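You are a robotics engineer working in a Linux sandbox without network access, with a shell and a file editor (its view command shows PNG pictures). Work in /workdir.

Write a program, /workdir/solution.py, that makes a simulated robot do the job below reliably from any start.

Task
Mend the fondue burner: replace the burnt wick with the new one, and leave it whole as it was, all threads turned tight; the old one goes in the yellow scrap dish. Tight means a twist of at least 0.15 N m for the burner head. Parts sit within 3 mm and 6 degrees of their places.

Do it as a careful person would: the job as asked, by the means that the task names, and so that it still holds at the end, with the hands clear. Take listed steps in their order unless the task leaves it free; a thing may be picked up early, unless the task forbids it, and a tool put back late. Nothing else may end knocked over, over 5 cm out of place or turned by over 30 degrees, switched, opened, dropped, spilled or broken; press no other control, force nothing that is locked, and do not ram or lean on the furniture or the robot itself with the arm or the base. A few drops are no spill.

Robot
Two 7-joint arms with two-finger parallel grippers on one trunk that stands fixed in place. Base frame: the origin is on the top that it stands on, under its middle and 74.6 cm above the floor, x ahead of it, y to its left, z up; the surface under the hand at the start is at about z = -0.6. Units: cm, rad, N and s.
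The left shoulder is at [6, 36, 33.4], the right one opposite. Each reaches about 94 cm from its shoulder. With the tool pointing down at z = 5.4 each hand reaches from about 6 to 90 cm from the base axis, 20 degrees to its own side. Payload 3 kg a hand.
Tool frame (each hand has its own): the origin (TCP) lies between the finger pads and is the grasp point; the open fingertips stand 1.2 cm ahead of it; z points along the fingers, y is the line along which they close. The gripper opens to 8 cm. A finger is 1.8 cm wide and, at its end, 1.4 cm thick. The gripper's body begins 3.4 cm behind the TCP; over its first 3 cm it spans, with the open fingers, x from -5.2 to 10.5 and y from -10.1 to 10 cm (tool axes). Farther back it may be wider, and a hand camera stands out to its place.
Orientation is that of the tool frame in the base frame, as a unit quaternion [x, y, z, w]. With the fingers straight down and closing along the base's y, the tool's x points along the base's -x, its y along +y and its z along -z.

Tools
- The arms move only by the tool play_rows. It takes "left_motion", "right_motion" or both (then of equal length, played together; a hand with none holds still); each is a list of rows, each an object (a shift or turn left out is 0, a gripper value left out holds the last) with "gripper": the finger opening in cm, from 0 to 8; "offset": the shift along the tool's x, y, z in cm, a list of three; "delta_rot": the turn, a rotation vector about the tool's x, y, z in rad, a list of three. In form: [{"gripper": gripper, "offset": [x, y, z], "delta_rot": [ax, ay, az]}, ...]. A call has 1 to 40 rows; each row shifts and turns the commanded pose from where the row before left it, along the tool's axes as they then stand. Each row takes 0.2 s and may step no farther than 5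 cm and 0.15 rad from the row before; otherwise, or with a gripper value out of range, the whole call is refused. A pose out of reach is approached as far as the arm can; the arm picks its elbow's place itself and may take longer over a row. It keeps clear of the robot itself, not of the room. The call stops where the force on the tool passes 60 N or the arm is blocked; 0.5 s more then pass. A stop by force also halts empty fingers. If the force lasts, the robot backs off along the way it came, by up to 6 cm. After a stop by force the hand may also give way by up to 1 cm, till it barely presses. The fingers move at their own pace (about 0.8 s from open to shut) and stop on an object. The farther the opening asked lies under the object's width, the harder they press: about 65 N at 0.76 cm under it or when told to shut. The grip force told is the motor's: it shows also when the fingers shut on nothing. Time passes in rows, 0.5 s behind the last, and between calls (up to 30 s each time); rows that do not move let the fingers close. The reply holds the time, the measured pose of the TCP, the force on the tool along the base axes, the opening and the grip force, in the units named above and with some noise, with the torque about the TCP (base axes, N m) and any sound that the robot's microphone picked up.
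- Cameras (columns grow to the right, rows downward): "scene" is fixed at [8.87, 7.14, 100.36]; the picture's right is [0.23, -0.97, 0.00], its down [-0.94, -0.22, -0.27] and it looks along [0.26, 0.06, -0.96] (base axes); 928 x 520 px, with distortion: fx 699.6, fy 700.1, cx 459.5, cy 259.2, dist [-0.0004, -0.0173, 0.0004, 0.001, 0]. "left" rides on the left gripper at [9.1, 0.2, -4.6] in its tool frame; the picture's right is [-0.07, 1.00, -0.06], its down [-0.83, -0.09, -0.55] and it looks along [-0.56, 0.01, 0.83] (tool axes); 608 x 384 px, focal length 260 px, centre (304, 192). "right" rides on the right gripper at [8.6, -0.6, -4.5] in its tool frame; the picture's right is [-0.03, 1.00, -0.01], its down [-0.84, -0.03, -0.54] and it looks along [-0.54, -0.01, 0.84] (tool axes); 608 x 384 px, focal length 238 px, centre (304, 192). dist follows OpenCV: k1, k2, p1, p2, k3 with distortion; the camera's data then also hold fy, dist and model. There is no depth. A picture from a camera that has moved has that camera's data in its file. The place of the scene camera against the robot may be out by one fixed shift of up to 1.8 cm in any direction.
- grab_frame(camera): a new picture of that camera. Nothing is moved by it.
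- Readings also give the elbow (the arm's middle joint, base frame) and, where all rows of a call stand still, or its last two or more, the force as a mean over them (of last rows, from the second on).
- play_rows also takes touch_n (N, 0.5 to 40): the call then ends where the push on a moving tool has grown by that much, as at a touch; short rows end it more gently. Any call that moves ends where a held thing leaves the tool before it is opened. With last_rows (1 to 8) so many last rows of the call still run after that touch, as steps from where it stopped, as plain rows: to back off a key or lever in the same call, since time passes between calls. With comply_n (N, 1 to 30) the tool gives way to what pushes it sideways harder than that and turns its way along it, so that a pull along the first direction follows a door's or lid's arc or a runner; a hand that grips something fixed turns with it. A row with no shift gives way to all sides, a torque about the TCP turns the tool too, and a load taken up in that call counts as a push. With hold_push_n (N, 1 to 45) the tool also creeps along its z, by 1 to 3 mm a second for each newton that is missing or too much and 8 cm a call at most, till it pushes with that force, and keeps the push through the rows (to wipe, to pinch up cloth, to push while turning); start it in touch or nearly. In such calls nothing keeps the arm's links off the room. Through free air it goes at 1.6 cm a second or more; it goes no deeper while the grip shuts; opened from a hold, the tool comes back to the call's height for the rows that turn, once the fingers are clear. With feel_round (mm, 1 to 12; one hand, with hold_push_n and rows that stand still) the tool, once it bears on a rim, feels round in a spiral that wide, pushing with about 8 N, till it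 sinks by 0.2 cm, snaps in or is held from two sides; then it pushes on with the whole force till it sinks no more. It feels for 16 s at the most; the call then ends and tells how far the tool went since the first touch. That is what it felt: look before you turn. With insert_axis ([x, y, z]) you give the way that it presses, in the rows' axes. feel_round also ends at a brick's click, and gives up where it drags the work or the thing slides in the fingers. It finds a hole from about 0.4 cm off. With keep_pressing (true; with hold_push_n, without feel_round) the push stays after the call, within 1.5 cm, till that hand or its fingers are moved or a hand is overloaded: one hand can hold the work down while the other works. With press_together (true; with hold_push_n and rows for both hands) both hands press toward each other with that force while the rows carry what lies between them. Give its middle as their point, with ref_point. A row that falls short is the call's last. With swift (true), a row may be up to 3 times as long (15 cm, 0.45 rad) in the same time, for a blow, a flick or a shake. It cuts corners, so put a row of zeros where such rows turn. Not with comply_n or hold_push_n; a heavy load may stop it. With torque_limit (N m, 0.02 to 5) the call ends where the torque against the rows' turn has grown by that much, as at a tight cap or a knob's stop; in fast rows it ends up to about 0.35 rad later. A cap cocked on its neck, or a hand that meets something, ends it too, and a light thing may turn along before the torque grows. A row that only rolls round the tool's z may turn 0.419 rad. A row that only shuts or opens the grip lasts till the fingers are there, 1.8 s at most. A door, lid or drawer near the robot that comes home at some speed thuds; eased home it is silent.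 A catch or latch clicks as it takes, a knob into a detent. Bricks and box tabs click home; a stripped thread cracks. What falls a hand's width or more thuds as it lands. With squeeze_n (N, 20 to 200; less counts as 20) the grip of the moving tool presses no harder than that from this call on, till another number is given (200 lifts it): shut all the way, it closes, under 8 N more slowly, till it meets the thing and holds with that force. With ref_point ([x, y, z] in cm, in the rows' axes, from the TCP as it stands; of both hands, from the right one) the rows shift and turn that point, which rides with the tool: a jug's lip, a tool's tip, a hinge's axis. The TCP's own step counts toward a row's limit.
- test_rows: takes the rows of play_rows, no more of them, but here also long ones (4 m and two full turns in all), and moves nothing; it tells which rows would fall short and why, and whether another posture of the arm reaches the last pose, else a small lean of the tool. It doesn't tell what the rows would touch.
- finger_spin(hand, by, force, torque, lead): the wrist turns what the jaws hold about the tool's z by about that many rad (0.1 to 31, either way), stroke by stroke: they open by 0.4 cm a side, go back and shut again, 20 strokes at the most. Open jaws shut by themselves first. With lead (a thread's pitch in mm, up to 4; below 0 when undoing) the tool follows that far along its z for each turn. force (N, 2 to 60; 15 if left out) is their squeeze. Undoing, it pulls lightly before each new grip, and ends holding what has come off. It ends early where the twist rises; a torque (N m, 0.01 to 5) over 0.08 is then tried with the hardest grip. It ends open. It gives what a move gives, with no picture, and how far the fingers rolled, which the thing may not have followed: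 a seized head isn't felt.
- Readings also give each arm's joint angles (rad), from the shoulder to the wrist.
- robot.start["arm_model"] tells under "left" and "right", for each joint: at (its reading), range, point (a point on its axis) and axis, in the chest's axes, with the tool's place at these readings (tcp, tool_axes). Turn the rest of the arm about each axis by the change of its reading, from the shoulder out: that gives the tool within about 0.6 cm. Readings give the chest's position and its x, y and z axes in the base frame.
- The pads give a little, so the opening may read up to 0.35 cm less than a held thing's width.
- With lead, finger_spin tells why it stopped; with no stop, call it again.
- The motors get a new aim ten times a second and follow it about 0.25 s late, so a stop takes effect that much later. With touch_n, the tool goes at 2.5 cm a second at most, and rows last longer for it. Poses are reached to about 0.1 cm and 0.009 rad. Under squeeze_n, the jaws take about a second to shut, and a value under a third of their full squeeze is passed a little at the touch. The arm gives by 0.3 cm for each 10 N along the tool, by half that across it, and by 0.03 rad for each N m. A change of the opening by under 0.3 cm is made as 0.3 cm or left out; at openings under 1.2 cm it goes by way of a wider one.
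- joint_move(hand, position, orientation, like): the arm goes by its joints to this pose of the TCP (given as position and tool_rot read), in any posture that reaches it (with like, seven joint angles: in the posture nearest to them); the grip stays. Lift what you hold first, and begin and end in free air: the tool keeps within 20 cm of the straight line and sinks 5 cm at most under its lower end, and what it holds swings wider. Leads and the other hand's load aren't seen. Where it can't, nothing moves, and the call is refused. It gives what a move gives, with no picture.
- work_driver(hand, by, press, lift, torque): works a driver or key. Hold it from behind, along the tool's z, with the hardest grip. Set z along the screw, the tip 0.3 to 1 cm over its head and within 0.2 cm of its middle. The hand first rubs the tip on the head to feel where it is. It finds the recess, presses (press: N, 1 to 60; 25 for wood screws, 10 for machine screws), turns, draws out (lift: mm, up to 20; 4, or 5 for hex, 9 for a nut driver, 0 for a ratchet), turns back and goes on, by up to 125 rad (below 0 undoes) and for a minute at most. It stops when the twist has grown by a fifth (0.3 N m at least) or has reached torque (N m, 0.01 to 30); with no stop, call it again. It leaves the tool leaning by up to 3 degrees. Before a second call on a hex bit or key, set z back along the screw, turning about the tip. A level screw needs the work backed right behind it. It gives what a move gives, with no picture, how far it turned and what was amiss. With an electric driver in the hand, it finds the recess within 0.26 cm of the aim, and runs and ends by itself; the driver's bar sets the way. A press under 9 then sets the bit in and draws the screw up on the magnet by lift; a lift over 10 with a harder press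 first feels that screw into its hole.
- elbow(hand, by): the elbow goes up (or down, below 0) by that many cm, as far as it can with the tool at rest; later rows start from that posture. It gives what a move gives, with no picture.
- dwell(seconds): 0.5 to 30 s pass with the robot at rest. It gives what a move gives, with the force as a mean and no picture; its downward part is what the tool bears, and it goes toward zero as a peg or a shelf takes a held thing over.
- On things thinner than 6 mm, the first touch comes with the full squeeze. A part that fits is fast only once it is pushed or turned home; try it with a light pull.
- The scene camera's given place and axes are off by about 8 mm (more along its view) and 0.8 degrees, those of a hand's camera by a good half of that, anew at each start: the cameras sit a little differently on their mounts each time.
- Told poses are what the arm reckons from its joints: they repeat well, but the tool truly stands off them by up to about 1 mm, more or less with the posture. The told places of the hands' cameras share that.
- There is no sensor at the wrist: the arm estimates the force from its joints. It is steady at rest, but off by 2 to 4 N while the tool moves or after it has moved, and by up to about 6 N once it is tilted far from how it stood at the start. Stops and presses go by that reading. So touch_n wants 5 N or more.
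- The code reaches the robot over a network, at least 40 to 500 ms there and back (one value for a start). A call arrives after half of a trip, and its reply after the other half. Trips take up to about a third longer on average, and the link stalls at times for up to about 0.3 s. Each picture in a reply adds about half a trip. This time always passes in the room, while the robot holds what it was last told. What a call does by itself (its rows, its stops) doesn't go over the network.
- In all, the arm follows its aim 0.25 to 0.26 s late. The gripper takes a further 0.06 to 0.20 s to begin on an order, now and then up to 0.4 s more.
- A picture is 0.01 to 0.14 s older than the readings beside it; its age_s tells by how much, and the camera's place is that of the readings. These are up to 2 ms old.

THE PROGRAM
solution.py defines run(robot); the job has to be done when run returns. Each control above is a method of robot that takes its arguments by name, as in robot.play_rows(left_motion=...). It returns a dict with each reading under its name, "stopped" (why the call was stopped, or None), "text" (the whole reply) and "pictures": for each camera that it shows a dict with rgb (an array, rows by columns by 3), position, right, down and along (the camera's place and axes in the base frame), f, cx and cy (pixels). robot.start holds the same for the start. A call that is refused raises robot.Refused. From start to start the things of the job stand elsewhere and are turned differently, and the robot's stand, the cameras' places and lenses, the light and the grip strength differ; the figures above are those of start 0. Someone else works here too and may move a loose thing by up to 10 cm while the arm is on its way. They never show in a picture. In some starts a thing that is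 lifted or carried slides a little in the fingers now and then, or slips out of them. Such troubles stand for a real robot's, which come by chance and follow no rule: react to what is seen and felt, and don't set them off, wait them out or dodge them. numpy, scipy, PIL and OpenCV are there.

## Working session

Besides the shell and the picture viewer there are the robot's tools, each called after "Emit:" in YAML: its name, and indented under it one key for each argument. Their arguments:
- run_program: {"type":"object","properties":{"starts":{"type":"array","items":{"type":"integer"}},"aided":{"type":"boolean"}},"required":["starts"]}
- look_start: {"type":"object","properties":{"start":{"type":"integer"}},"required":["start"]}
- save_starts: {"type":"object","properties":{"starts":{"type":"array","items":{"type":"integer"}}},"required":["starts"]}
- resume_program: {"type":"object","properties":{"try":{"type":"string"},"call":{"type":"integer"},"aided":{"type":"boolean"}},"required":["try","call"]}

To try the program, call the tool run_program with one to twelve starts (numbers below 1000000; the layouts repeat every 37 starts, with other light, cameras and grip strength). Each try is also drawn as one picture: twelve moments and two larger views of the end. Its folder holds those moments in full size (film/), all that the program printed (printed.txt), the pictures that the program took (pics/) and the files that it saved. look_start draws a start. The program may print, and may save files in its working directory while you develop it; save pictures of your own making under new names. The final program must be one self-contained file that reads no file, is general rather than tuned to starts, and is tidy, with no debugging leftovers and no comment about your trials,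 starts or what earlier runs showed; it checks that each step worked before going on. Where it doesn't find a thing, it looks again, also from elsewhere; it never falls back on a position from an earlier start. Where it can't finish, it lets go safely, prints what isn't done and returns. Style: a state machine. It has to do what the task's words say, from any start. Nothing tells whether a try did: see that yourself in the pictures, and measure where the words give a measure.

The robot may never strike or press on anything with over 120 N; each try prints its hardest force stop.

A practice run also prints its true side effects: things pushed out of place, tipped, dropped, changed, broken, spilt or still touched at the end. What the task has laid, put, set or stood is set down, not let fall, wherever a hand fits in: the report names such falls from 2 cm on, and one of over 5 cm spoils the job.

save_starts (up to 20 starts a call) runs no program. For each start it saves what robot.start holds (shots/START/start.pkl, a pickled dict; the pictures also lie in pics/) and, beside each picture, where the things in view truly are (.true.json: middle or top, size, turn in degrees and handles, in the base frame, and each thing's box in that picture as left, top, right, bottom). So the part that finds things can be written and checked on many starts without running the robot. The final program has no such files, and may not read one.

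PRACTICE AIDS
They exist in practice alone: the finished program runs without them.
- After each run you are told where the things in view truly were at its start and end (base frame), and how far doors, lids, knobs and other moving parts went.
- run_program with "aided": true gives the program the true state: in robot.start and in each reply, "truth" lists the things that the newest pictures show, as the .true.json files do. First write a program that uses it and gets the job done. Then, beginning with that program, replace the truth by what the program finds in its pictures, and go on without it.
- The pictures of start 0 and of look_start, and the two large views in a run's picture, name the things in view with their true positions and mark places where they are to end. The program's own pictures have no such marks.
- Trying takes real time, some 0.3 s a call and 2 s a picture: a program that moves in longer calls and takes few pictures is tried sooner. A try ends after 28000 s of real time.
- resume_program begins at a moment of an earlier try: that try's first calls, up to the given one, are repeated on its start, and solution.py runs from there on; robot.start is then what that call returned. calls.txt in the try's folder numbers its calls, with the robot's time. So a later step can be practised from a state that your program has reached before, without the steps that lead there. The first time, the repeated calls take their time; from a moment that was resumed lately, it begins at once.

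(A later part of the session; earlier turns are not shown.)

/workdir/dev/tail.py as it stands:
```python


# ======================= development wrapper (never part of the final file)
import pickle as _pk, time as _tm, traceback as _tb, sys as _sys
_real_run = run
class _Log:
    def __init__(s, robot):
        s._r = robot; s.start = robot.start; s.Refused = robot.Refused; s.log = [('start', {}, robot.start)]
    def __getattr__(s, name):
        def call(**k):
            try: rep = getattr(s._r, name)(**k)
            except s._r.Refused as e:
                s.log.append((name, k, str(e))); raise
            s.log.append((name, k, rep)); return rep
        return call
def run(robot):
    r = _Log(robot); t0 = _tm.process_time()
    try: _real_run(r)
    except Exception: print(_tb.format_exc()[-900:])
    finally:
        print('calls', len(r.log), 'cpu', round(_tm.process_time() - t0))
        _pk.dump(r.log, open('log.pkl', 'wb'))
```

```bash
cd /workdir && wc -l src/*.py && cat build.sh && cat src/a_geometry.py src/b_things.py
```

```text
  256 src/a_geometry.py
   63 src/b_things.py
  180 src/c_sight.py
  197 src/d_workplace.py
  158 src/e_arm.py
  314 src/f_handling.py
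  183 src/g_machine.py
 1351 total
#!/bin/bash
cd /workdir; cat src/*.py > dev/sol.py
if [ "$1" = final ]; then cp dev/sol.py solution.py; else cat dev/sol.py dev/tail.py $1 > solution.py; fi
python -m py_compile solution.py && wc -l solution.py
"""Mend the fondue burner: take it apart, scrap the burnt wick, fit the new one and build it up again.

Lengths are in cm, angles in rad, forces in N. A pose is a 4 x 4 matrix in the base frame.
The file runs from the bottom up: shapes, sight, the arms, the workplace, handling, and the state machine.
"""
from collections import Counter, namedtuple
from enum import Enum, IntEnum
from itertools import product

import cv2
import numpy as np
from scipy import ndimage
from scipy.spatial.transform import Rotation

UP = np.array([0.0, 0.0, 1.0])
THIRD = 2 * np.pi / 3


class Mishap(Exception):
    """A step did not work out and has to be tried again."""


# ---------------------------------------------------------------- poses

def pose(position=(0, 0, 0), axes=np.eye(3)):
    matrix = np.eye(4)
    matrix[:3, :3], matrix[:3, 3] = axes, position
    return matrix


def turn(rotvec):
    return cv2.Rodrigues(np.asarray(rotvec, float))[0]


def rotvec_of(axes):
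    return Rotation.from_matrix(axes).as_rotvec()


def inverse(matrix):
    return np.linalg.inv(matrix)


def apply(matrix, points):
    return np.asarray(points, float) @ matrix[:3, :3].T + matrix[:3, 3]


def shifted(matrix, by):
    return pose(by) @ matrix


def at_height(matrix, z):
    return shifted(matrix, (z - matrix[2, 3]) * UP)


def backed_off(tool, distance):
    return tool @ pose(-distance * UP)


def heading(angle):
    return np.array([np.cos(angle), np.sin(angle), 0.0])


def bearing(vector):
    return np.arctan2(vector[1], vector[0])


def wrap(angle, period=2 * np.pi):
    return (angle + period / 2) % period - period / 2


def tilt_of(matrix):
    return np.arccos(np.clip(matrix[2, 2], -1, 1))


def swing(start, end):
    """The shortest turn, as a rotation vector, that takes one unit vector to another."""
    axis = np.cross(start, end)
    sine = np.linalg.norm(axis)
    axis = axis / sine if sine > 1e-9 else np.array([1.0, 0.0, 0.0])
    return axis * np.arctan2(sine, start @ end)


def apart(first, second):
    """The distance and the angle between two poses."""
    between = inverse(first) @ second
    return np.linalg.norm(between[:3, 3]), np.linalg.norm(rotvec_of(between[:3, :3]))


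def flat_distance(first, second):
    return np.linalg.norm(np.asarray(first)[..., :2] - np.asarray(second)[..., :2], axis=-1)


def flat_grid(half_x, half_y, step):
    """Points of the plane z = 0 round the origin."""
    xs, ys = (step * np.arange(-int(half / step), int(half / step) + 1) for half in (half_x, half_y))
    return np.array([(x, y, 0.0) for x in xs for y in ys])


# ---------------------------------------------------------------- shapes

Colour = IntEnum("Colour", "GREEN RED YELLOW COPPER CREAM BLACK STEEL BROWN", start=0)


def slab(origin, rays, low, high):
    """Where rays enter and leave the space between two parallel planes."""
    rays = np.where(np.abs(rays) < 1e-9, 1e-9, rays)
    first, second = (low - origin) / rays, (high - origin) / rays
    return np.minimum(first, second), np.maximum(first, second)


def outside_by(beyond):
    """A signed distance, from how far points lie beyond each pair of faces."""
    return np.linalg.norm(np.maximum(beyond, 0), axis=1) + np.minimum(beyond.max(1), 0)


class Tube(namedtuple("Tube", "colour radius low high bore at sharp", defaults=(0.0, np.zeros(3), True))):
    """An upright cylinder, hollow if it has a bore. Only sharp solids are matched with edges in pictures."""

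    def raised(self, by):
        return self._replace(low=self.low + by, high=self.high + by)

    def ring(self, radius, z):
        angles = np.linspace(0, 2 * np.pi, 16 if radius < 1 else 40 if radius < 3.5 else 90, endpoint=False)
        radial = np.stack([np.cos(angles), np.sin(angles), 0 * angles], 1)
        return self.at + radius * radial + z * UP, np.stack([-radial[:, 1], radial[:, 0], 0 * angles], 1)

    def edges(self, eye):
        """Points and tangents of the rims and of the two flanks as seen from the eye."""
        pieces = [self.ring(r, z) for r in (self.radius, self.bore) if r for z in (self.low, self.high)]
        distance = flat_distance(eye, self.at)
        if distance > self.radius:
            count = 14 if self.high - self.low > 1.9 else 5
            heights = np.linspace(self.low, self.high, count + 2)[1:-1, None] * UP
            for side in (-1, 1):
                radial = heading(bearing(eye - self.at) + side * np.arccos(self.radius / distance))
                pieces.append((self.at + self.radius * radial + heights, np.tile(UP, (count, 1))))
        return pieces

    def surface(self):
        heights = np.linspace(self.low, self.high, int(self.high - self.low) + 2)
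        radii = np.arange(self.radius, self.bore, -1.0)[1:]
        return np.vstack([self.ring(self.radius, z)[0][::2] for z in heights]
                         + [self.ring(r, self.high)[0][::3] for r in radii])

    def hit(self, origin, rays, shrink):
        """How far along each ray the tube begins; inf where it is missed."""
        offset = (origin - self.at)[:2]
        a = np.maximum(rays[:, 0] ** 2 + rays[:, 1] ** 2, 1e-12)
        b = rays[:, :2] @ offset

        def within(radius):
            root = np.sqrt(np.maximum(b * b - a * (offset @ offset - radius ** 2), 0))
            return (-b - root) / a, (-b + root) / a

        near, far = slab(origin[2], rays[:, 2], self.low + shrink, self.high - shrink)
        wall_in, wall_out = within(self.radius - shrink)
        near, far = np.maximum(near, wall_in), np.minimum(far, wall_out)
        if self.bore:
            bore_in, bore_out = within(self.bore + shrink)
            near = np.where((bore_in <= near) & (near < bore_out), bore_out, near)
        return np.where((near < far) & (near > 0), near, np.inf)

    def distance(self, points):
        radial, z = flat_distance(points, self.at), points[:, 2]
        wall = np.maximum(radial - self.radius, self.bore - radial) if self.bore else radial - self.radius
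        return outside_by(np.stack([wall, np.maximum(self.low - z, z - self.high)], 1))


class Bar(namedtuple("Bar", "colour low high frame sharp", defaults=(np.eye(4), True))):
    """A box between two corners, in a frame of its own."""

    def raised(self, by):
        return self._replace(frame=shifted(self.frame, by * UP))

    def at_shares(self, shares):
        return apply(self.frame, self.low + shares * np.subtract(self.high, self.low))

    def edges(self, eye=None):
        pieces = []
        for axis in range(3):
            along = np.linspace(0.12, 0.88, 12 if self.high[axis] - self.low[axis] > 2.8 else 4)
            shares = np.roll(list(product(along, (0, 1), (0, 1))), axis, axis=1)
            pieces.append((self.at_shares(shares), np.tile(self.frame[:3, axis], (len(shares), 1))))
        return pieces

    def surface(self):
        counts = (np.subtract(self.high, self.low) / 1.2).astype(int) + 2
        return self.at_shares(np.array(list(product(*(np.linspace(0, 1, count) for count in counts)))))

    def hit(self, origin, rays, shrink):
        axes = self.frame[:3, :3]
        near, far = slab((origin - self.frame[:3, 3]) @ axes, rays @ axes,
                         np.add(self.low, shrink), np.subtract(self.high, shrink))
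        near, far = near.max(1), far.min(1)
        return np.where((near < far) & (near > 0), near, np.inf)

    def distance(self, points):
        local = (points - self.frame[:3, 3]) @ self.frame[:3, :3]
        return outside_by(np.maximum(self.low - local, local - self.high))


class Shape:
    """Solids that belong together. A thing's origin is the middle of its underside."""

    def __init__(self, *solids):
        self.solids = solids
        self.points = np.vstack([solid.surface() for solid in solids])
        self.height = self.points[:, 2].max()
        self.radius = np.linalg.norm(self.points[:, :2], axis=1).max()


class Body(namedtuple("Body", "shape pose scale", defaults=(1.0,))):
    """A shape at a place."""

    @property
    def matrix(self):
        return self.pose * [self.scale, self.scale, self.scale, 1]

    @property
    def position(self):
        return self.pose[:3, 3]

    @property
    def middle(self):
        return apply(self.matrix, self.shape.height / 2 * UP)

    @property
    def points(self):
        return apply(self.matrix, self.shape.points)

    def moved(self, motion):
        return self._replace(pose=motion @ self.pose)

    def resting_at(self, spot):
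        """The same body with its middle over the spot and its lowest point level with it."""
        return self.moved(pose(spot - np.array([*self.middle[:2], self.points[:, 2].min()])))

    def gap_to(self, points):
        local = apply(inverse(self.matrix), points)
        return self.scale * min(solid.distance(local).min(initial=np.inf) for solid in self.shape.solids)


def cast(bodies, origin, rays, shrink=0.0):
    """For each ray: how far along it the first body lies, that body's number and its colour there (or -1)."""
    depth = np.full(len(rays), np.inf)
    owner, colour = np.full(len(rays), -1), np.full(len(rays), -1)
    for number, body in enumerate(bodies):
        into = inverse(body.matrix)
        local_origin, local_rays = apply(into, origin), rays @ into[:3, :3].T
        for solid in body.shape.solids:
            reach = solid.hit(local_origin, local_rays, shrink)
            nearer = reach < depth
            depth[nearer], owner[nearer], colour[nearer] = reach[nearer], number, solid.colour
    return depth, owner, colour


# ---------------------------------------------------------------- the things of the job
# These are proportions; the true size is measured at each start.

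def all_round(count):
    return [pose(axes=turn(2 * np.pi * k / count * UP)) for k in range(count)]


POSTS = [apply(frame, (6.85, 0, 0)) for frame in all_round(3)]
PLATE = Tube(Colour.RED, 8.05, 0, 0.95)
HEAD_SHOULDER = 2.95
THREAD_LENGTH = 0.53
THREAD_PITCH_MM = 3
DISH_FLOOR = 0.4
BOARD_THICKNESS = 1.15
FINGERTIP = 1.2

# grip: where the TCP holds it; width and opening: of the jaws, shut on it and round it; seat: its height in the
# burner; period: the turn after which it looks the same (0 if round); two_way: either end may be up.
Kind = namedtuple("Kind", "shape period seat grip width opening squeeze two_way", defaults=(None,) * 5 + (False,))

STAND, SUPPORT, SNUFFER, HEAD = "burner stand", "pot support", "snuffer", "burner head"
OLD_WICK, NEW_WICK, DISH = "burnt wick", "new wick", "scrap dish"


def wick(colour):
    return Kind(Shape(Tube(colour, 1.69, 0, 2.85)), period=0, seat=1.9,
                grip=(0, 0, 2.95), width=3.33, opening=4.8, squeeze=20, two_way=True)


KINDS = {
    STAND: Kind(Shape(PLATE, Tube(Colour.RED, 2.04, 0.95, 2.45, sharp=False), Tube(Colour.STEEL, 2.04, 2.45, 3.47, 1.8),
                      *(Tube(Colour.BLACK, 0.56, 0.95, 8.49, at=post) for post in POSTS),
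                      *(Tube(Colour.STEEL, 0.38, 8.49, 9.53, at=post, sharp=False) for post in POSTS)), period=THIRD),
    SUPPORT: Kind(Shape(Tube(Colour.BLACK, 5.5, 0, 1.13, 4.755), Tube(Colour.BLACK, 1.2, 0, 1.13),
                        *(Tube(Colour.BLACK, 0.9, 0, 1.13, 0.5, post) for post in POSTS),
                        *(Bar(Colour.BLACK, (0.8, -0.45, 0.05), (6, 0.45, 1.08), frame) for frame in all_round(3))),
                  period=THIRD, seat=8.49, grip=(2.6, 0, 1.35), width=0.93, opening=2.6, squeeze=200),
    SNUFFER: Kind(Shape(Tube(Colour.STEEL, 1.68, 0, 1.28), Tube(Colour.BROWN, 0.68, 1.28, 2.72)),
                  period=0, seat=5.43, grip=(0, 0, 2.78), width=1.31, opening=3.2, squeeze=30),
    HEAD: Kind(Shape(Tube(Colour.COPPER, 2.47, 0, 2.88), Tube(Colour.COPPER, 1.27, HEAD_SHOULDER, 3.73, 1.0)),
               period=0, seat=2.48, grip=(0, 0, 4.22), width=2.52, opening=3.8, squeeze=200),
    OLD_WICK: wick(Colour.BLACK),
    NEW_WICK: wick(Colour.CREAM),
    DISH: Kind(Shape(Bar(Colour.YELLOW, (-4.3, -4.3, 0), (4.3, 4.3, DISH_FLOOR), sharp=False),
                     *(Bar(Colour.YELLOW, (4.3, -4.2, 0), (4.7, 4.2, 2.1), frame) for frame in all_round(4))),
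               period=np.pi / 2),
}

PALM = Shape(Bar(Colour.STEEL, (-2.1, -10.1, -10), (2.1, 10.1, -3.4)),
             Bar(Colour.STEEL, (-3.3, -10.5, -11), (3.3, 10.5, -6.4)),
             Bar(Colour.STEEL, (-5.2, -3, -11), (10.5, 3, -3.4)),
             Bar(Colour.STEEL, (6.5, -5, -11), (12, 5, -3.4)),
             Tube(Colour.STEEL, 6, -30, -9))


def fingers(width):
    inner = width / 2
    return Shape(*(Bar(colour, low, high, frame) for frame in all_round(2) for colour, low, high in (
        (Colour.BLACK, (-0.85, inner, -0.6), (0.85, inner + 0.96, FINGERTIP)),
        (Colour.STEEL, (-0.9, inner + 0.96, -0.6), (0.9, inner + 1.4, FINGERTIP)),
        (Colour.STEEL, (-1, inner + 0.2, -3.4), (1, inner + 2.6, -0.6)))))
```

```bash
cd /workdir && cat src/c_sight.py src/d_workplace.py
```

```text
# ---------------------------------------------------------------- sight

BOARD_RGB = np.array([0.40, 0.48, 0.385], np.float32)

# The stages of a fit: how far edges are looked for, and how closely they have to agree (both in pixels).
FROM_AFAR = ((16, 7), (12, 4), (8, 2.5), (5, 1.5), (4, 1.0), (4, 0.8))
FROM_NEAR = FROM_AFAR[2:]

Match = namedtuple("Match", "body camera_error score")


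class Camera(namedtuple("Camera", "pose focal centre")):
    @property
    def eye(self):
        return self.pose[:3, 3]

    def corrected(self, error):
        """The error is a shift and a turn in the camera's axes and a share of the focal length."""
        return Camera(self.pose @ pose(error[:3], turn(error[3:6])), self.focal * (1 + error[6]), self.centre)

    def project(self, points):
        local = (points - self.eye) @ self.pose[:3, :3]
        return local[..., :2] / np.maximum(local[..., 2:], 0.01) * self.focal + self.centre

    def rays(self, pixels):
        return np.c_[(pixels - self.centre) / self.focal, np.ones(len(pixels))] @ self.pose[:3, :3].T


class View:
    """A picture with its camera, the fingers that are in it, and a mask for each colour."""

    def __init__(self, picture, camera_error=np.zeros(7), hand=()):
        focal, centre = np.array([picture["f"], picture.get("fy", picture["f"])]), (picture["cx"], picture["cy"])
        axes = np.stack([picture["right"], picture["down"], picture["along"]], 1)
        self.camera = Camera(pose(picture["position"], axes), focal, np.subtract(centre, 0.5)).corrected(camera_error)
        self.hand = list(hand)
        self.rgb = np.asarray(picture["rgb"], np.float32) / 255
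        if "dist" in picture:
            lens = np.array([[focal[0], 0, centre[0]], [0, focal[1], centre[1]], [0, 0, 1]])
            self.rgb = cv2.undistort(self.rgb, lens, np.asarray(picture["dist"], float))
        self.tones = np.log(self.rgb + 0.24)
        self.masks = colour_masks(self.rgb)

    def balance(self, board_points):
        """Take the light's cast and brightness out of the masks, by the look of the green board."""
        pixels = self.camera.project(board_points)
        columns, rows = np.round(pixels[self.contains(pixels)]).astype(int).T
        samples = self.rgb[rows, columns]
        for _ in range(2):
            green = self.masks[Colour.GREEN, rows, columns]
            if green.sum() > 15:
                self.masks = colour_masks(self.rgb * BOARD_RGB / np.median(samples[green], axis=0))

    def contains(self, pixels, border=1):
        return ((pixels >= border) & (pixels < np.array(self.rgb.shape[1::-1]) - 1 - border)).all(-1)

    def shows(self, colours, pixels):
        inside = self.contains(pixels)
        index = np.where(inside[..., None], pixels + 0.5, 0).astype(int)
        return self.masks[colours, index[..., 1], index[..., 0]] & inside

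    def sample(self, pixels):
        pixels = pixels.astype(np.float32)
        return cv2.remap(self.tones, pixels[..., 0], pixels[..., 1], cv2.INTER_CUBIC, borderMode=cv2.BORDER_REPLICATE)


def colour_masks(rgb):
    hue, saturation, value = cv2.split(cv2.cvtColor(cv2.GaussianBlur(rgb, (0, 0), 0.8), cv2.COLOR_RGB2HSV))
    green = (hue > 62) & (hue < 190) & (saturation * value > 0.035)
    return np.array([
        green,
        ((hue < 12) | (hue > 330)) & (saturation > 0.4),
        (hue > 28) & (hue < 60) & (saturation > 0.45),
        (hue > 8) & (hue < 55) & (saturation > 0.45),
        (saturation < 0.3) & (value > 0.5) & ~(green & (saturation > 0.1) & (hue > 85)),
        (value < 0.36) & (saturation * value < 0.12) & ~green,
        (saturation < 0.25) & ~green,
        (hue < 45) & (saturation > 0.22) & (saturation < 0.75)])


def likeness(view, body, others, offsets=np.zeros((1, 3))):
    """For each shift of the body: how far, from 0 to 1, the picture shows its colours on it and not round it."""
    corners = view.camera.project(body.points)
    low, high = np.maximum(corners.min(0), -30), np.minimum(corners.max(0), np.add(view.rgb.shape[1::-1], 30))
    if view.contains(corners).mean() < 0.4:
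        return np.zeros(len(offsets))
    pitch = (high - low).max() / (16 + 2.5 * body.shape.radius)
    grid = np.stack(np.meshgrid(*(np.arange(a - 3 * pitch, b + 3 * pitch, pitch) for a, b in zip(low, high))), -1)
    _, owner, colour = (layer.reshape(grid.shape[:2]) for layer in cast(
        [body, *others, *view.hand], view.camera.eye, view.camera.rays(grid.reshape(-1, 2))))
    on = (owner == 0) & view.contains(grid)
    gap, nearest = ndimage.distance_transform_edt(~on, return_indices=True)
    around = (owner < 0) & (gap <= 3) & view.contains(grid)
    if on.sum() < 20:
        return np.zeros(len(offsets))
    colour = colour[tuple(nearest)]
    moves = (view.camera.project(body.middle + offsets) - view.camera.project(body.middle))[:, None]
    spill = view.shows(colour[around], grid[around] + moves).sum(1) / max(around.sum(), 30)
    return view.shows(colour[on], grid[on] + moves).mean(1) * (1 - spill) ** 2


def outline(view, camera, body, others):
    """The body's edges that should show in a picture: their points, pixels, normals and the colours on both sides."""
    eye = apply(inverse(body.matrix), camera.eye)
    points, tangents = map(np.vstack, zip(*(
        piece for solid in body.shape.solids if solid.sharp for piece in solid.edges(eye))))
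    points, ahead = apply(body.matrix, points), apply(body.matrix, points + 0.01 * tangents)
    bodies = [body, *others, *view.hand]
    seen = (cast(bodies, camera.eye, points - camera.eye, 0.02)[0] > 1) & view.contains(camera.project(points), 4)
    points, pixels = points[seen], camera.project(points[seen])
    normals = (camera.project(ahead[seen]) - pixels)[:, ::-1] * (-1, 1)
    normals /= np.linalg.norm(normals, axis=1, keepdims=True) + 1e-12
    beside = np.vstack([pixels + step * normals for step in (-4, -1, 1, 4)])
    _, owner, colour = (layer.reshape(4, -1) for layer in cast(bodies, camera.eye, camera.rays(beside)))
    crease = (colour[0] == colour[3]) & (colour[1] != Colour.BLACK)
    keep = ((colour[1] != colour[2]) | crease) & (owner <= len(others)).all(0)
    return points[keep], pixels[keep], normals[keep], colour[1:3, keep]


def edges_across(view, pixels, normals, colours, reach):
    """Edges on lines across the outline: their offsets in pixels, and how much each looks like the edge sought."""
    steps = np.arange(-reach - 1, reach + 1.1, 0.5)
    lines = pixels[:, None] + steps[:, None] * normals[:, None]
    tangents = (normals[:, ::-1] * (1, -1))[:, None]
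    profiles = sum(view.sample(lines + along * tangents) for along in (-1.5, 0, 1.5)) / 3
    slope = 2 * np.linalg.norm(ndimage.gaussian_filter1d(profiles, 1.4, axis=1, order=1), axis=2)
    before, here, after = slope[:, :-2], slope[:, 1:-1], slope[:, 2:]
    peak = (here > before) & (here >= after)
    offsets = steps[1:-1] + peak * 0.25 * (before - after) / np.minimum(before - 2 * here + after, -1e-9)
    strength = peak * here ** 2 / (here ** 2 + 0.05 ** 2) * np.sqrt(here / (here.max(1, keepdims=True) + 1e-6))
    border = (colours[0] != colours[1])[:, None]
    for colour, side in zip(colours[:, :, None], (-2.5, 2.5)):
        inner, outer = (view.shows(colour, lines[:, 1:-1] + step * normals[:, None]) for step in (side, -side))
        strength *= np.where(border & (colour >= 0) & ~inner, np.where(outer, 0.1, 0.4), 1)
    return offsets, strength


def spreads(shift, spin, size=0.0, camera=(0.0,) * 7):
    """How far a fit may change a body's place, turn and size, and the camera's error. 0 holds a value fixed."""
    return np.array([*shift, *spin, size, *camera])


def fit(views, body, others, spread, stages=FROM_AFAR, frame=None):
    """Move a body till its edges lie on those in the pictures. Shift and turn are reckoned in the given frame."""
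    frame = pose(body.position) if frame is None else frame
    free = np.flatnonzero(spread)
    prior = np.diag(spread[free] ** -2.0)

    def changed(values):
        motion = frame @ pose(values[:3], turn(values[3:6])) @ inverse(frame)
        return body.moved(motion)._replace(scale=body.scale * (1 + values[6]))

    def measure(view, values, reach):
        now = changed(values)
        points, pixels, normals, colours = outline(view, view.camera.corrected(values[7:]), now, others)
        if len(points) < 12:
            return None
        local = apply(inverse(now.matrix), points)
        nudged = [view.camera.corrected(trial[7:]).project(apply(changed(trial).matrix, local))
                  for trial in values + 1e-5 * np.eye(len(values))[free]]
        return (((nudged - pixels) * normals).sum(2).T / 1e-5, *edges_across(view, pixels, normals, colours, reach))

    change = np.zeros(len(spread))
    for reach, blur in stages:
        measured = [measure(view, change, reach) for view in views]
        if any(each is None for each in measured):
            return Match(body, np.zeros(7), 0.0)
        slopes, offsets, strength = map(np.vstack, zip(*measured))
        step = np.zeros(len(free))
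        for _ in range(8):
            pull = strength * np.exp(-0.5 * ((offsets - (slopes @ step)[:, None]) / blur) ** 2)
            support = pull.sum(1)
            weighted = slopes.T / (support + 0.2) / (2 * blur) ** 2
            step = np.linalg.solve(weighted * support @ slopes + prior,
                                   weighted @ (pull * offsets).sum(1) - prior @ change[free])
        change[free] += step
    per_view = np.split(support > 0.2, np.cumsum([len(each[0]) for each in measured])[:-1])
    return Match(changed(change), change[7:], min(found.mean() for found in per_view))


# ---------------------------------------------------------------- the workplace

MAP_STEP = 0.5
MAP = np.stack(np.meshgrid(np.arange(-10, 95, MAP_STEP), np.arange(-75, 75, MAP_STEP), [0.0]), -1)[:, :, 0]
TILE = 5.0

LIKE_ENOUGH = 0.3
FITS_WELL = 0.55


def ring_mean(layer, inner, outer):
    """For each cell of a map: the mean of the cells between two distances from it."""
    steps = np.arange(-outer, outer + 0.01, MAP_STEP)
    distance = np.hypot(*np.meshgrid(steps, steps))
    ring = (distance >= inner) & (distance <= outer)
    return cv2.filter2D(layer.astype(np.float32), -1, ring / ring.sum())


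def ways_to_rest(kind, tumbled):
    """The turns in which a thing may be found: upright, or after a fall also lying or upside down."""
    if kind.period:
        return [turn(yaw * UP) for yaw in np.arange(0, kind.period, 0.175)]
    ways = [np.eye(3)]
    if tumbled:
        ways += [turn(np.pi / 2 * heading(yaw)) for yaw in np.arange(0, np.pi if kind.two_way else 2 * np.pi, np.pi / 6)]
        ways += [] if kind.two_way else [turn([np.pi, 0, 0])]
    return ways


class Workplace:
    """What is known of the board and of the things on it, all of it from pictures and touch."""

    def __init__(self):
        self.things = {}
        self.mounted = [OLD_WICK, HEAD, SNUFFER, SUPPORT]
        self.board = None  # the pose of the middle of its top; x points at the leaflet
        self.board_half = None

    def body(self, name):
        """A thing where it was last seen. The stand comes with all that is mounted on it."""
        if name == STAND:
            on_it = [solid.raised(KINDS[part].seat) for part in self.mounted for solid in KINDS[part].shape.solids]
            return self.things[STAND]._replace(shape=Shape(*KINDS[STAND].shape.solids, *on_it))
        return self.seated(name) if name in self.mounted else self.things[name]

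    def seated(self, name):
        stand = self.things[STAND]
        return Body(KINDS[name].shape, shifted(stand.pose, KINDS[name].seat * stand.scale * UP), stand.scale)

    def all_but(self, name):
        return [self.body(other) for other in self.things if other != name]

    def unmount(self, name):
        if name in self.mounted:
            self.things[name] = self.seated(name)
            self.mounted.remove(name)

    def mount(self, name):
        if name not in self.mounted:
            del self.things[name]
            self.mounted.append(name)

    def board_points(self, margin=1.5, step=1.0):
        return apply(self.board, flat_grid(*(self.board_half - margin), step))

    def level(self, points):
        """The height of the board, or beside it of the table, under each point."""
        on_board = (np.abs(apply(inverse(self.board), points)[..., :2]) < self.board_half).all(-1)
        return self.board[2, 3] - BOARD_THICKNESS * ~on_board

    def ground(self, point, name=None):
        """Where a thing would come to rest under a point."""
        rise = 0.0
        if name not in (STAND, DISH):
            for other, radius, height in ((STAND, PLATE.radius, PLATE.high), (DISH, 4.5, DISH_FLOOR)):
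                if other in self.things and flat_distance(point, self.things[other].position) < radius:
                    rise = height
        return np.array([point[0], point[1], self.level(point) + rise])

    def leaflet(self, board=None, step=2.5):
        """The nearest that the leaflet's face can stand: it leans back from just behind the board."""
        y, z = np.meshgrid(np.arange(-20, 46, step), np.arange(0, 28, step))
        return apply(self.board if board is None else board, np.stack([self.board_half[0] + 1.5 + 0.3 * z, y, z], -1))

    def obstacles(self, but):
        bodies = [self.things[name]._replace(shape=KINDS[name].shape) for name in self.things if name != but]
        bodies += [self.seated(name) for name in self.mounted if name != but]
        return np.vstack([body.points for body in bodies] + [self.leaflet().reshape(-1, 3)])

    def free_spots(self, name):
        """Places on the board where a part can wait, the handiest first."""
        radius = KINDS[name].shape.radius
        spots = self.board_points(margin=radius + 2)
        spots = spots[apply(inverse(self.board), spots)[:, 0] < 6.5]
        cost = flat_distance(spots, self.things[STAND].position)
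        for other, body in self.things.items():
            if other != name:
                gap = flat_distance(spots, body.position) - body.shape.radius - radius
                cost += np.where(gap < (4 if other == STAND else 2.5), np.inf, 0)
                cost += 2 * np.maximum(14 - gap, 0) * (other in (DISH, NEW_WICK))
        return spots[[k for k in np.argsort(cost) if np.isfinite(cost[k])]]

    def in_dish(self, name):
        inside = apply(inverse(self.things[DISH].matrix), self.things[name].middle)
        return np.abs(inside[:2]).max() < 3.2 and inside[2] < 2.7

    def find_burner(self, view):
        """Look for a red plate with green all round it, and for the board from there."""
        ground = MAP + PLATE.high * UP
        pixels = view.camera.project(ground)
        red, green = view.shows(Colour.RED, pixels), view.shows(Colour.GREEN, pixels)
        score = (ring_mean(red, 0, 7.5) - ring_mean(red, 9.5, 12)) * ring_mean(green, 9.5, 12)
        if score.max() < 0.2:
            return False
        middle = ground.reshape(-1, 3)[score.argmax()]
        self.things[STAND] = Body(KINDS[STAND].shape, pose(middle))
        view.balance(middle + flat_grid(11, 11, 1))
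        self.measure_board([view])
        turned = self.board @ pose(axes=turn(np.pi * UP))
        self.board = max((self.board, turned), key=lambda board: self.print_density(view, board))
        return True

    def print_density(self, view, board):
        """How busy the picture is where the leaflet would be if the board lay this way round."""
        pixels = view.camera.project(self.leaflet(board, step=0.7))
        paper = ndimage.binary_dilation(view.shows(Colour.CREAM, pixels), iterations=2)
        return np.mean(paper & view.shows(Colour.RED, pixels))

    def measure_board(self, views):
        middle = self.things[STAND].position
        ground = MAP + middle[2] * UP
        green = np.any([view.shows(Colour.GREEN, view.camera.project(ground)) for view in views], axis=0)
        under_stand = flat_distance(ground, middle) < 10
        patches, _ = ndimage.label(ndimage.binary_opening(green | under_stand, iterations=3))
        cells = ground[patches == patches[under_stand].max()]
        centre, size, degrees = cv2.minAreaRect(cells[:, :2].astype(np.float32))
        across = np.radians(degrees) + (np.pi / 2 if size[0] > size[1] else 0)
        if self.board is not None and heading(across) @ self.board[:3, 0] < 0:
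            across += np.pi
        self.board, self.board_half = pose((*centre, middle[2]), turn(across * UP)), np.sort(size) / 2 + 1.0

    def sightings(self, name, view, round_about, reach, tumbled=True):
        """The places within reach of a point where the picture looks most like the thing, the best first."""
        kind, others = KINDS[name], self.all_but(name)
        scale = 1.0 if name == DISH else self.things[STAND].scale
        colours = np.array([[solid.colour] for solid in kind.shape.solids[:2]])
        offsets, found = flat_grid(TILE / 2, TILE / 2, 0.5), []
        for tile in round_about + flat_grid(reach, reach, TILE):
            spot = self.ground(tile, name)
            if view.shows(colours, view.camera.project(spot + offsets + UP)).mean() < 0.02:
                continue
            near = [body for body in others if flat_distance(body.position, spot) < 20]
            for axes in ways_to_rest(kind, tumbled):
                body = Body(self.body(name).shape if name == STAND else kind.shape, pose(axes=axes), scale)
                body = body.resting_at(spot)
                scores = likeness(view, body, near, offsets)
                found.append((scores.max(), body.moved(pose(offsets[scores.argmax()]))))
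        return [body for score, body in sorted(found, key=lambda each: -each[0]) if score > 0.7 * LIKE_ENOUGH]

    def match(self, name, views, body):
        """Fit a resting thing to the pictures. Gives its merit, 0 if it isn't there, and the fitted body."""
        others, yaw = self.all_but(name), 0.2 if KINDS[name].period else 0
        lift = 0.03 if name == STAND else 0.3 if len(views) == 1 else 1.0
        upright = tilt_of(body.pose) < 0.6
        level = body._replace(pose=pose(body.position, turn(swing(body.pose[:3, 2], UP)) @ body.pose[:3, :3]))
        best = fit(views, level if upright else body, others,
                   spreads((1, 1, lift), (0, 0, yaw if upright else 0.3), size=0.04 * (name == DISH)))
        if name not in (STAND, DISH):
            start = best.body if tilt_of(body.pose) < 0.1 else body
            tipped = fit(views, start, others, spreads((1, 1, lift), (0.25, 0.25, yaw)),
                         frame=pose(start.middle, start.pose[:3, :3]))
            if tipped.score > best.score + 0.04 and apart(tipped.body.pose, best.body.pose)[1] > 0.06:
                best = tipped
        alike = max(likeness(view, best.body, others)[0] for view in views)
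        return (best.score + alike / 2) * (best.score > FITS_WELL and alike > LIKE_ENOUGH), best.body

    def confirm(self, name, views):
        """Refine a thing's place, if it is still about where it was."""
        merit, body = self.match(name, views, self.body(name))
        if merit:
            self.things[name] = body
        return merit > 0

    def spot(self, name, view, reach=15):
        """Find a thing in a hand's picture: where it was, else on its seat, else anywhere within reach."""
        last = self.body(name)
        matches = [self.match(name, [view], last)]
        if matches[0][0] < 1:
            guesses = self.sightings(name, view, last.middle, reach)[:6]
            guesses += [self.seated(name)] if KINDS[name].seat else []
            matches += [self.match(name, [view], guess) for guess in guesses]
        merit, body = max(matches, key=lambda each: each[0])
        if merit:
            self.things[name] = body
        return merit > 0
```

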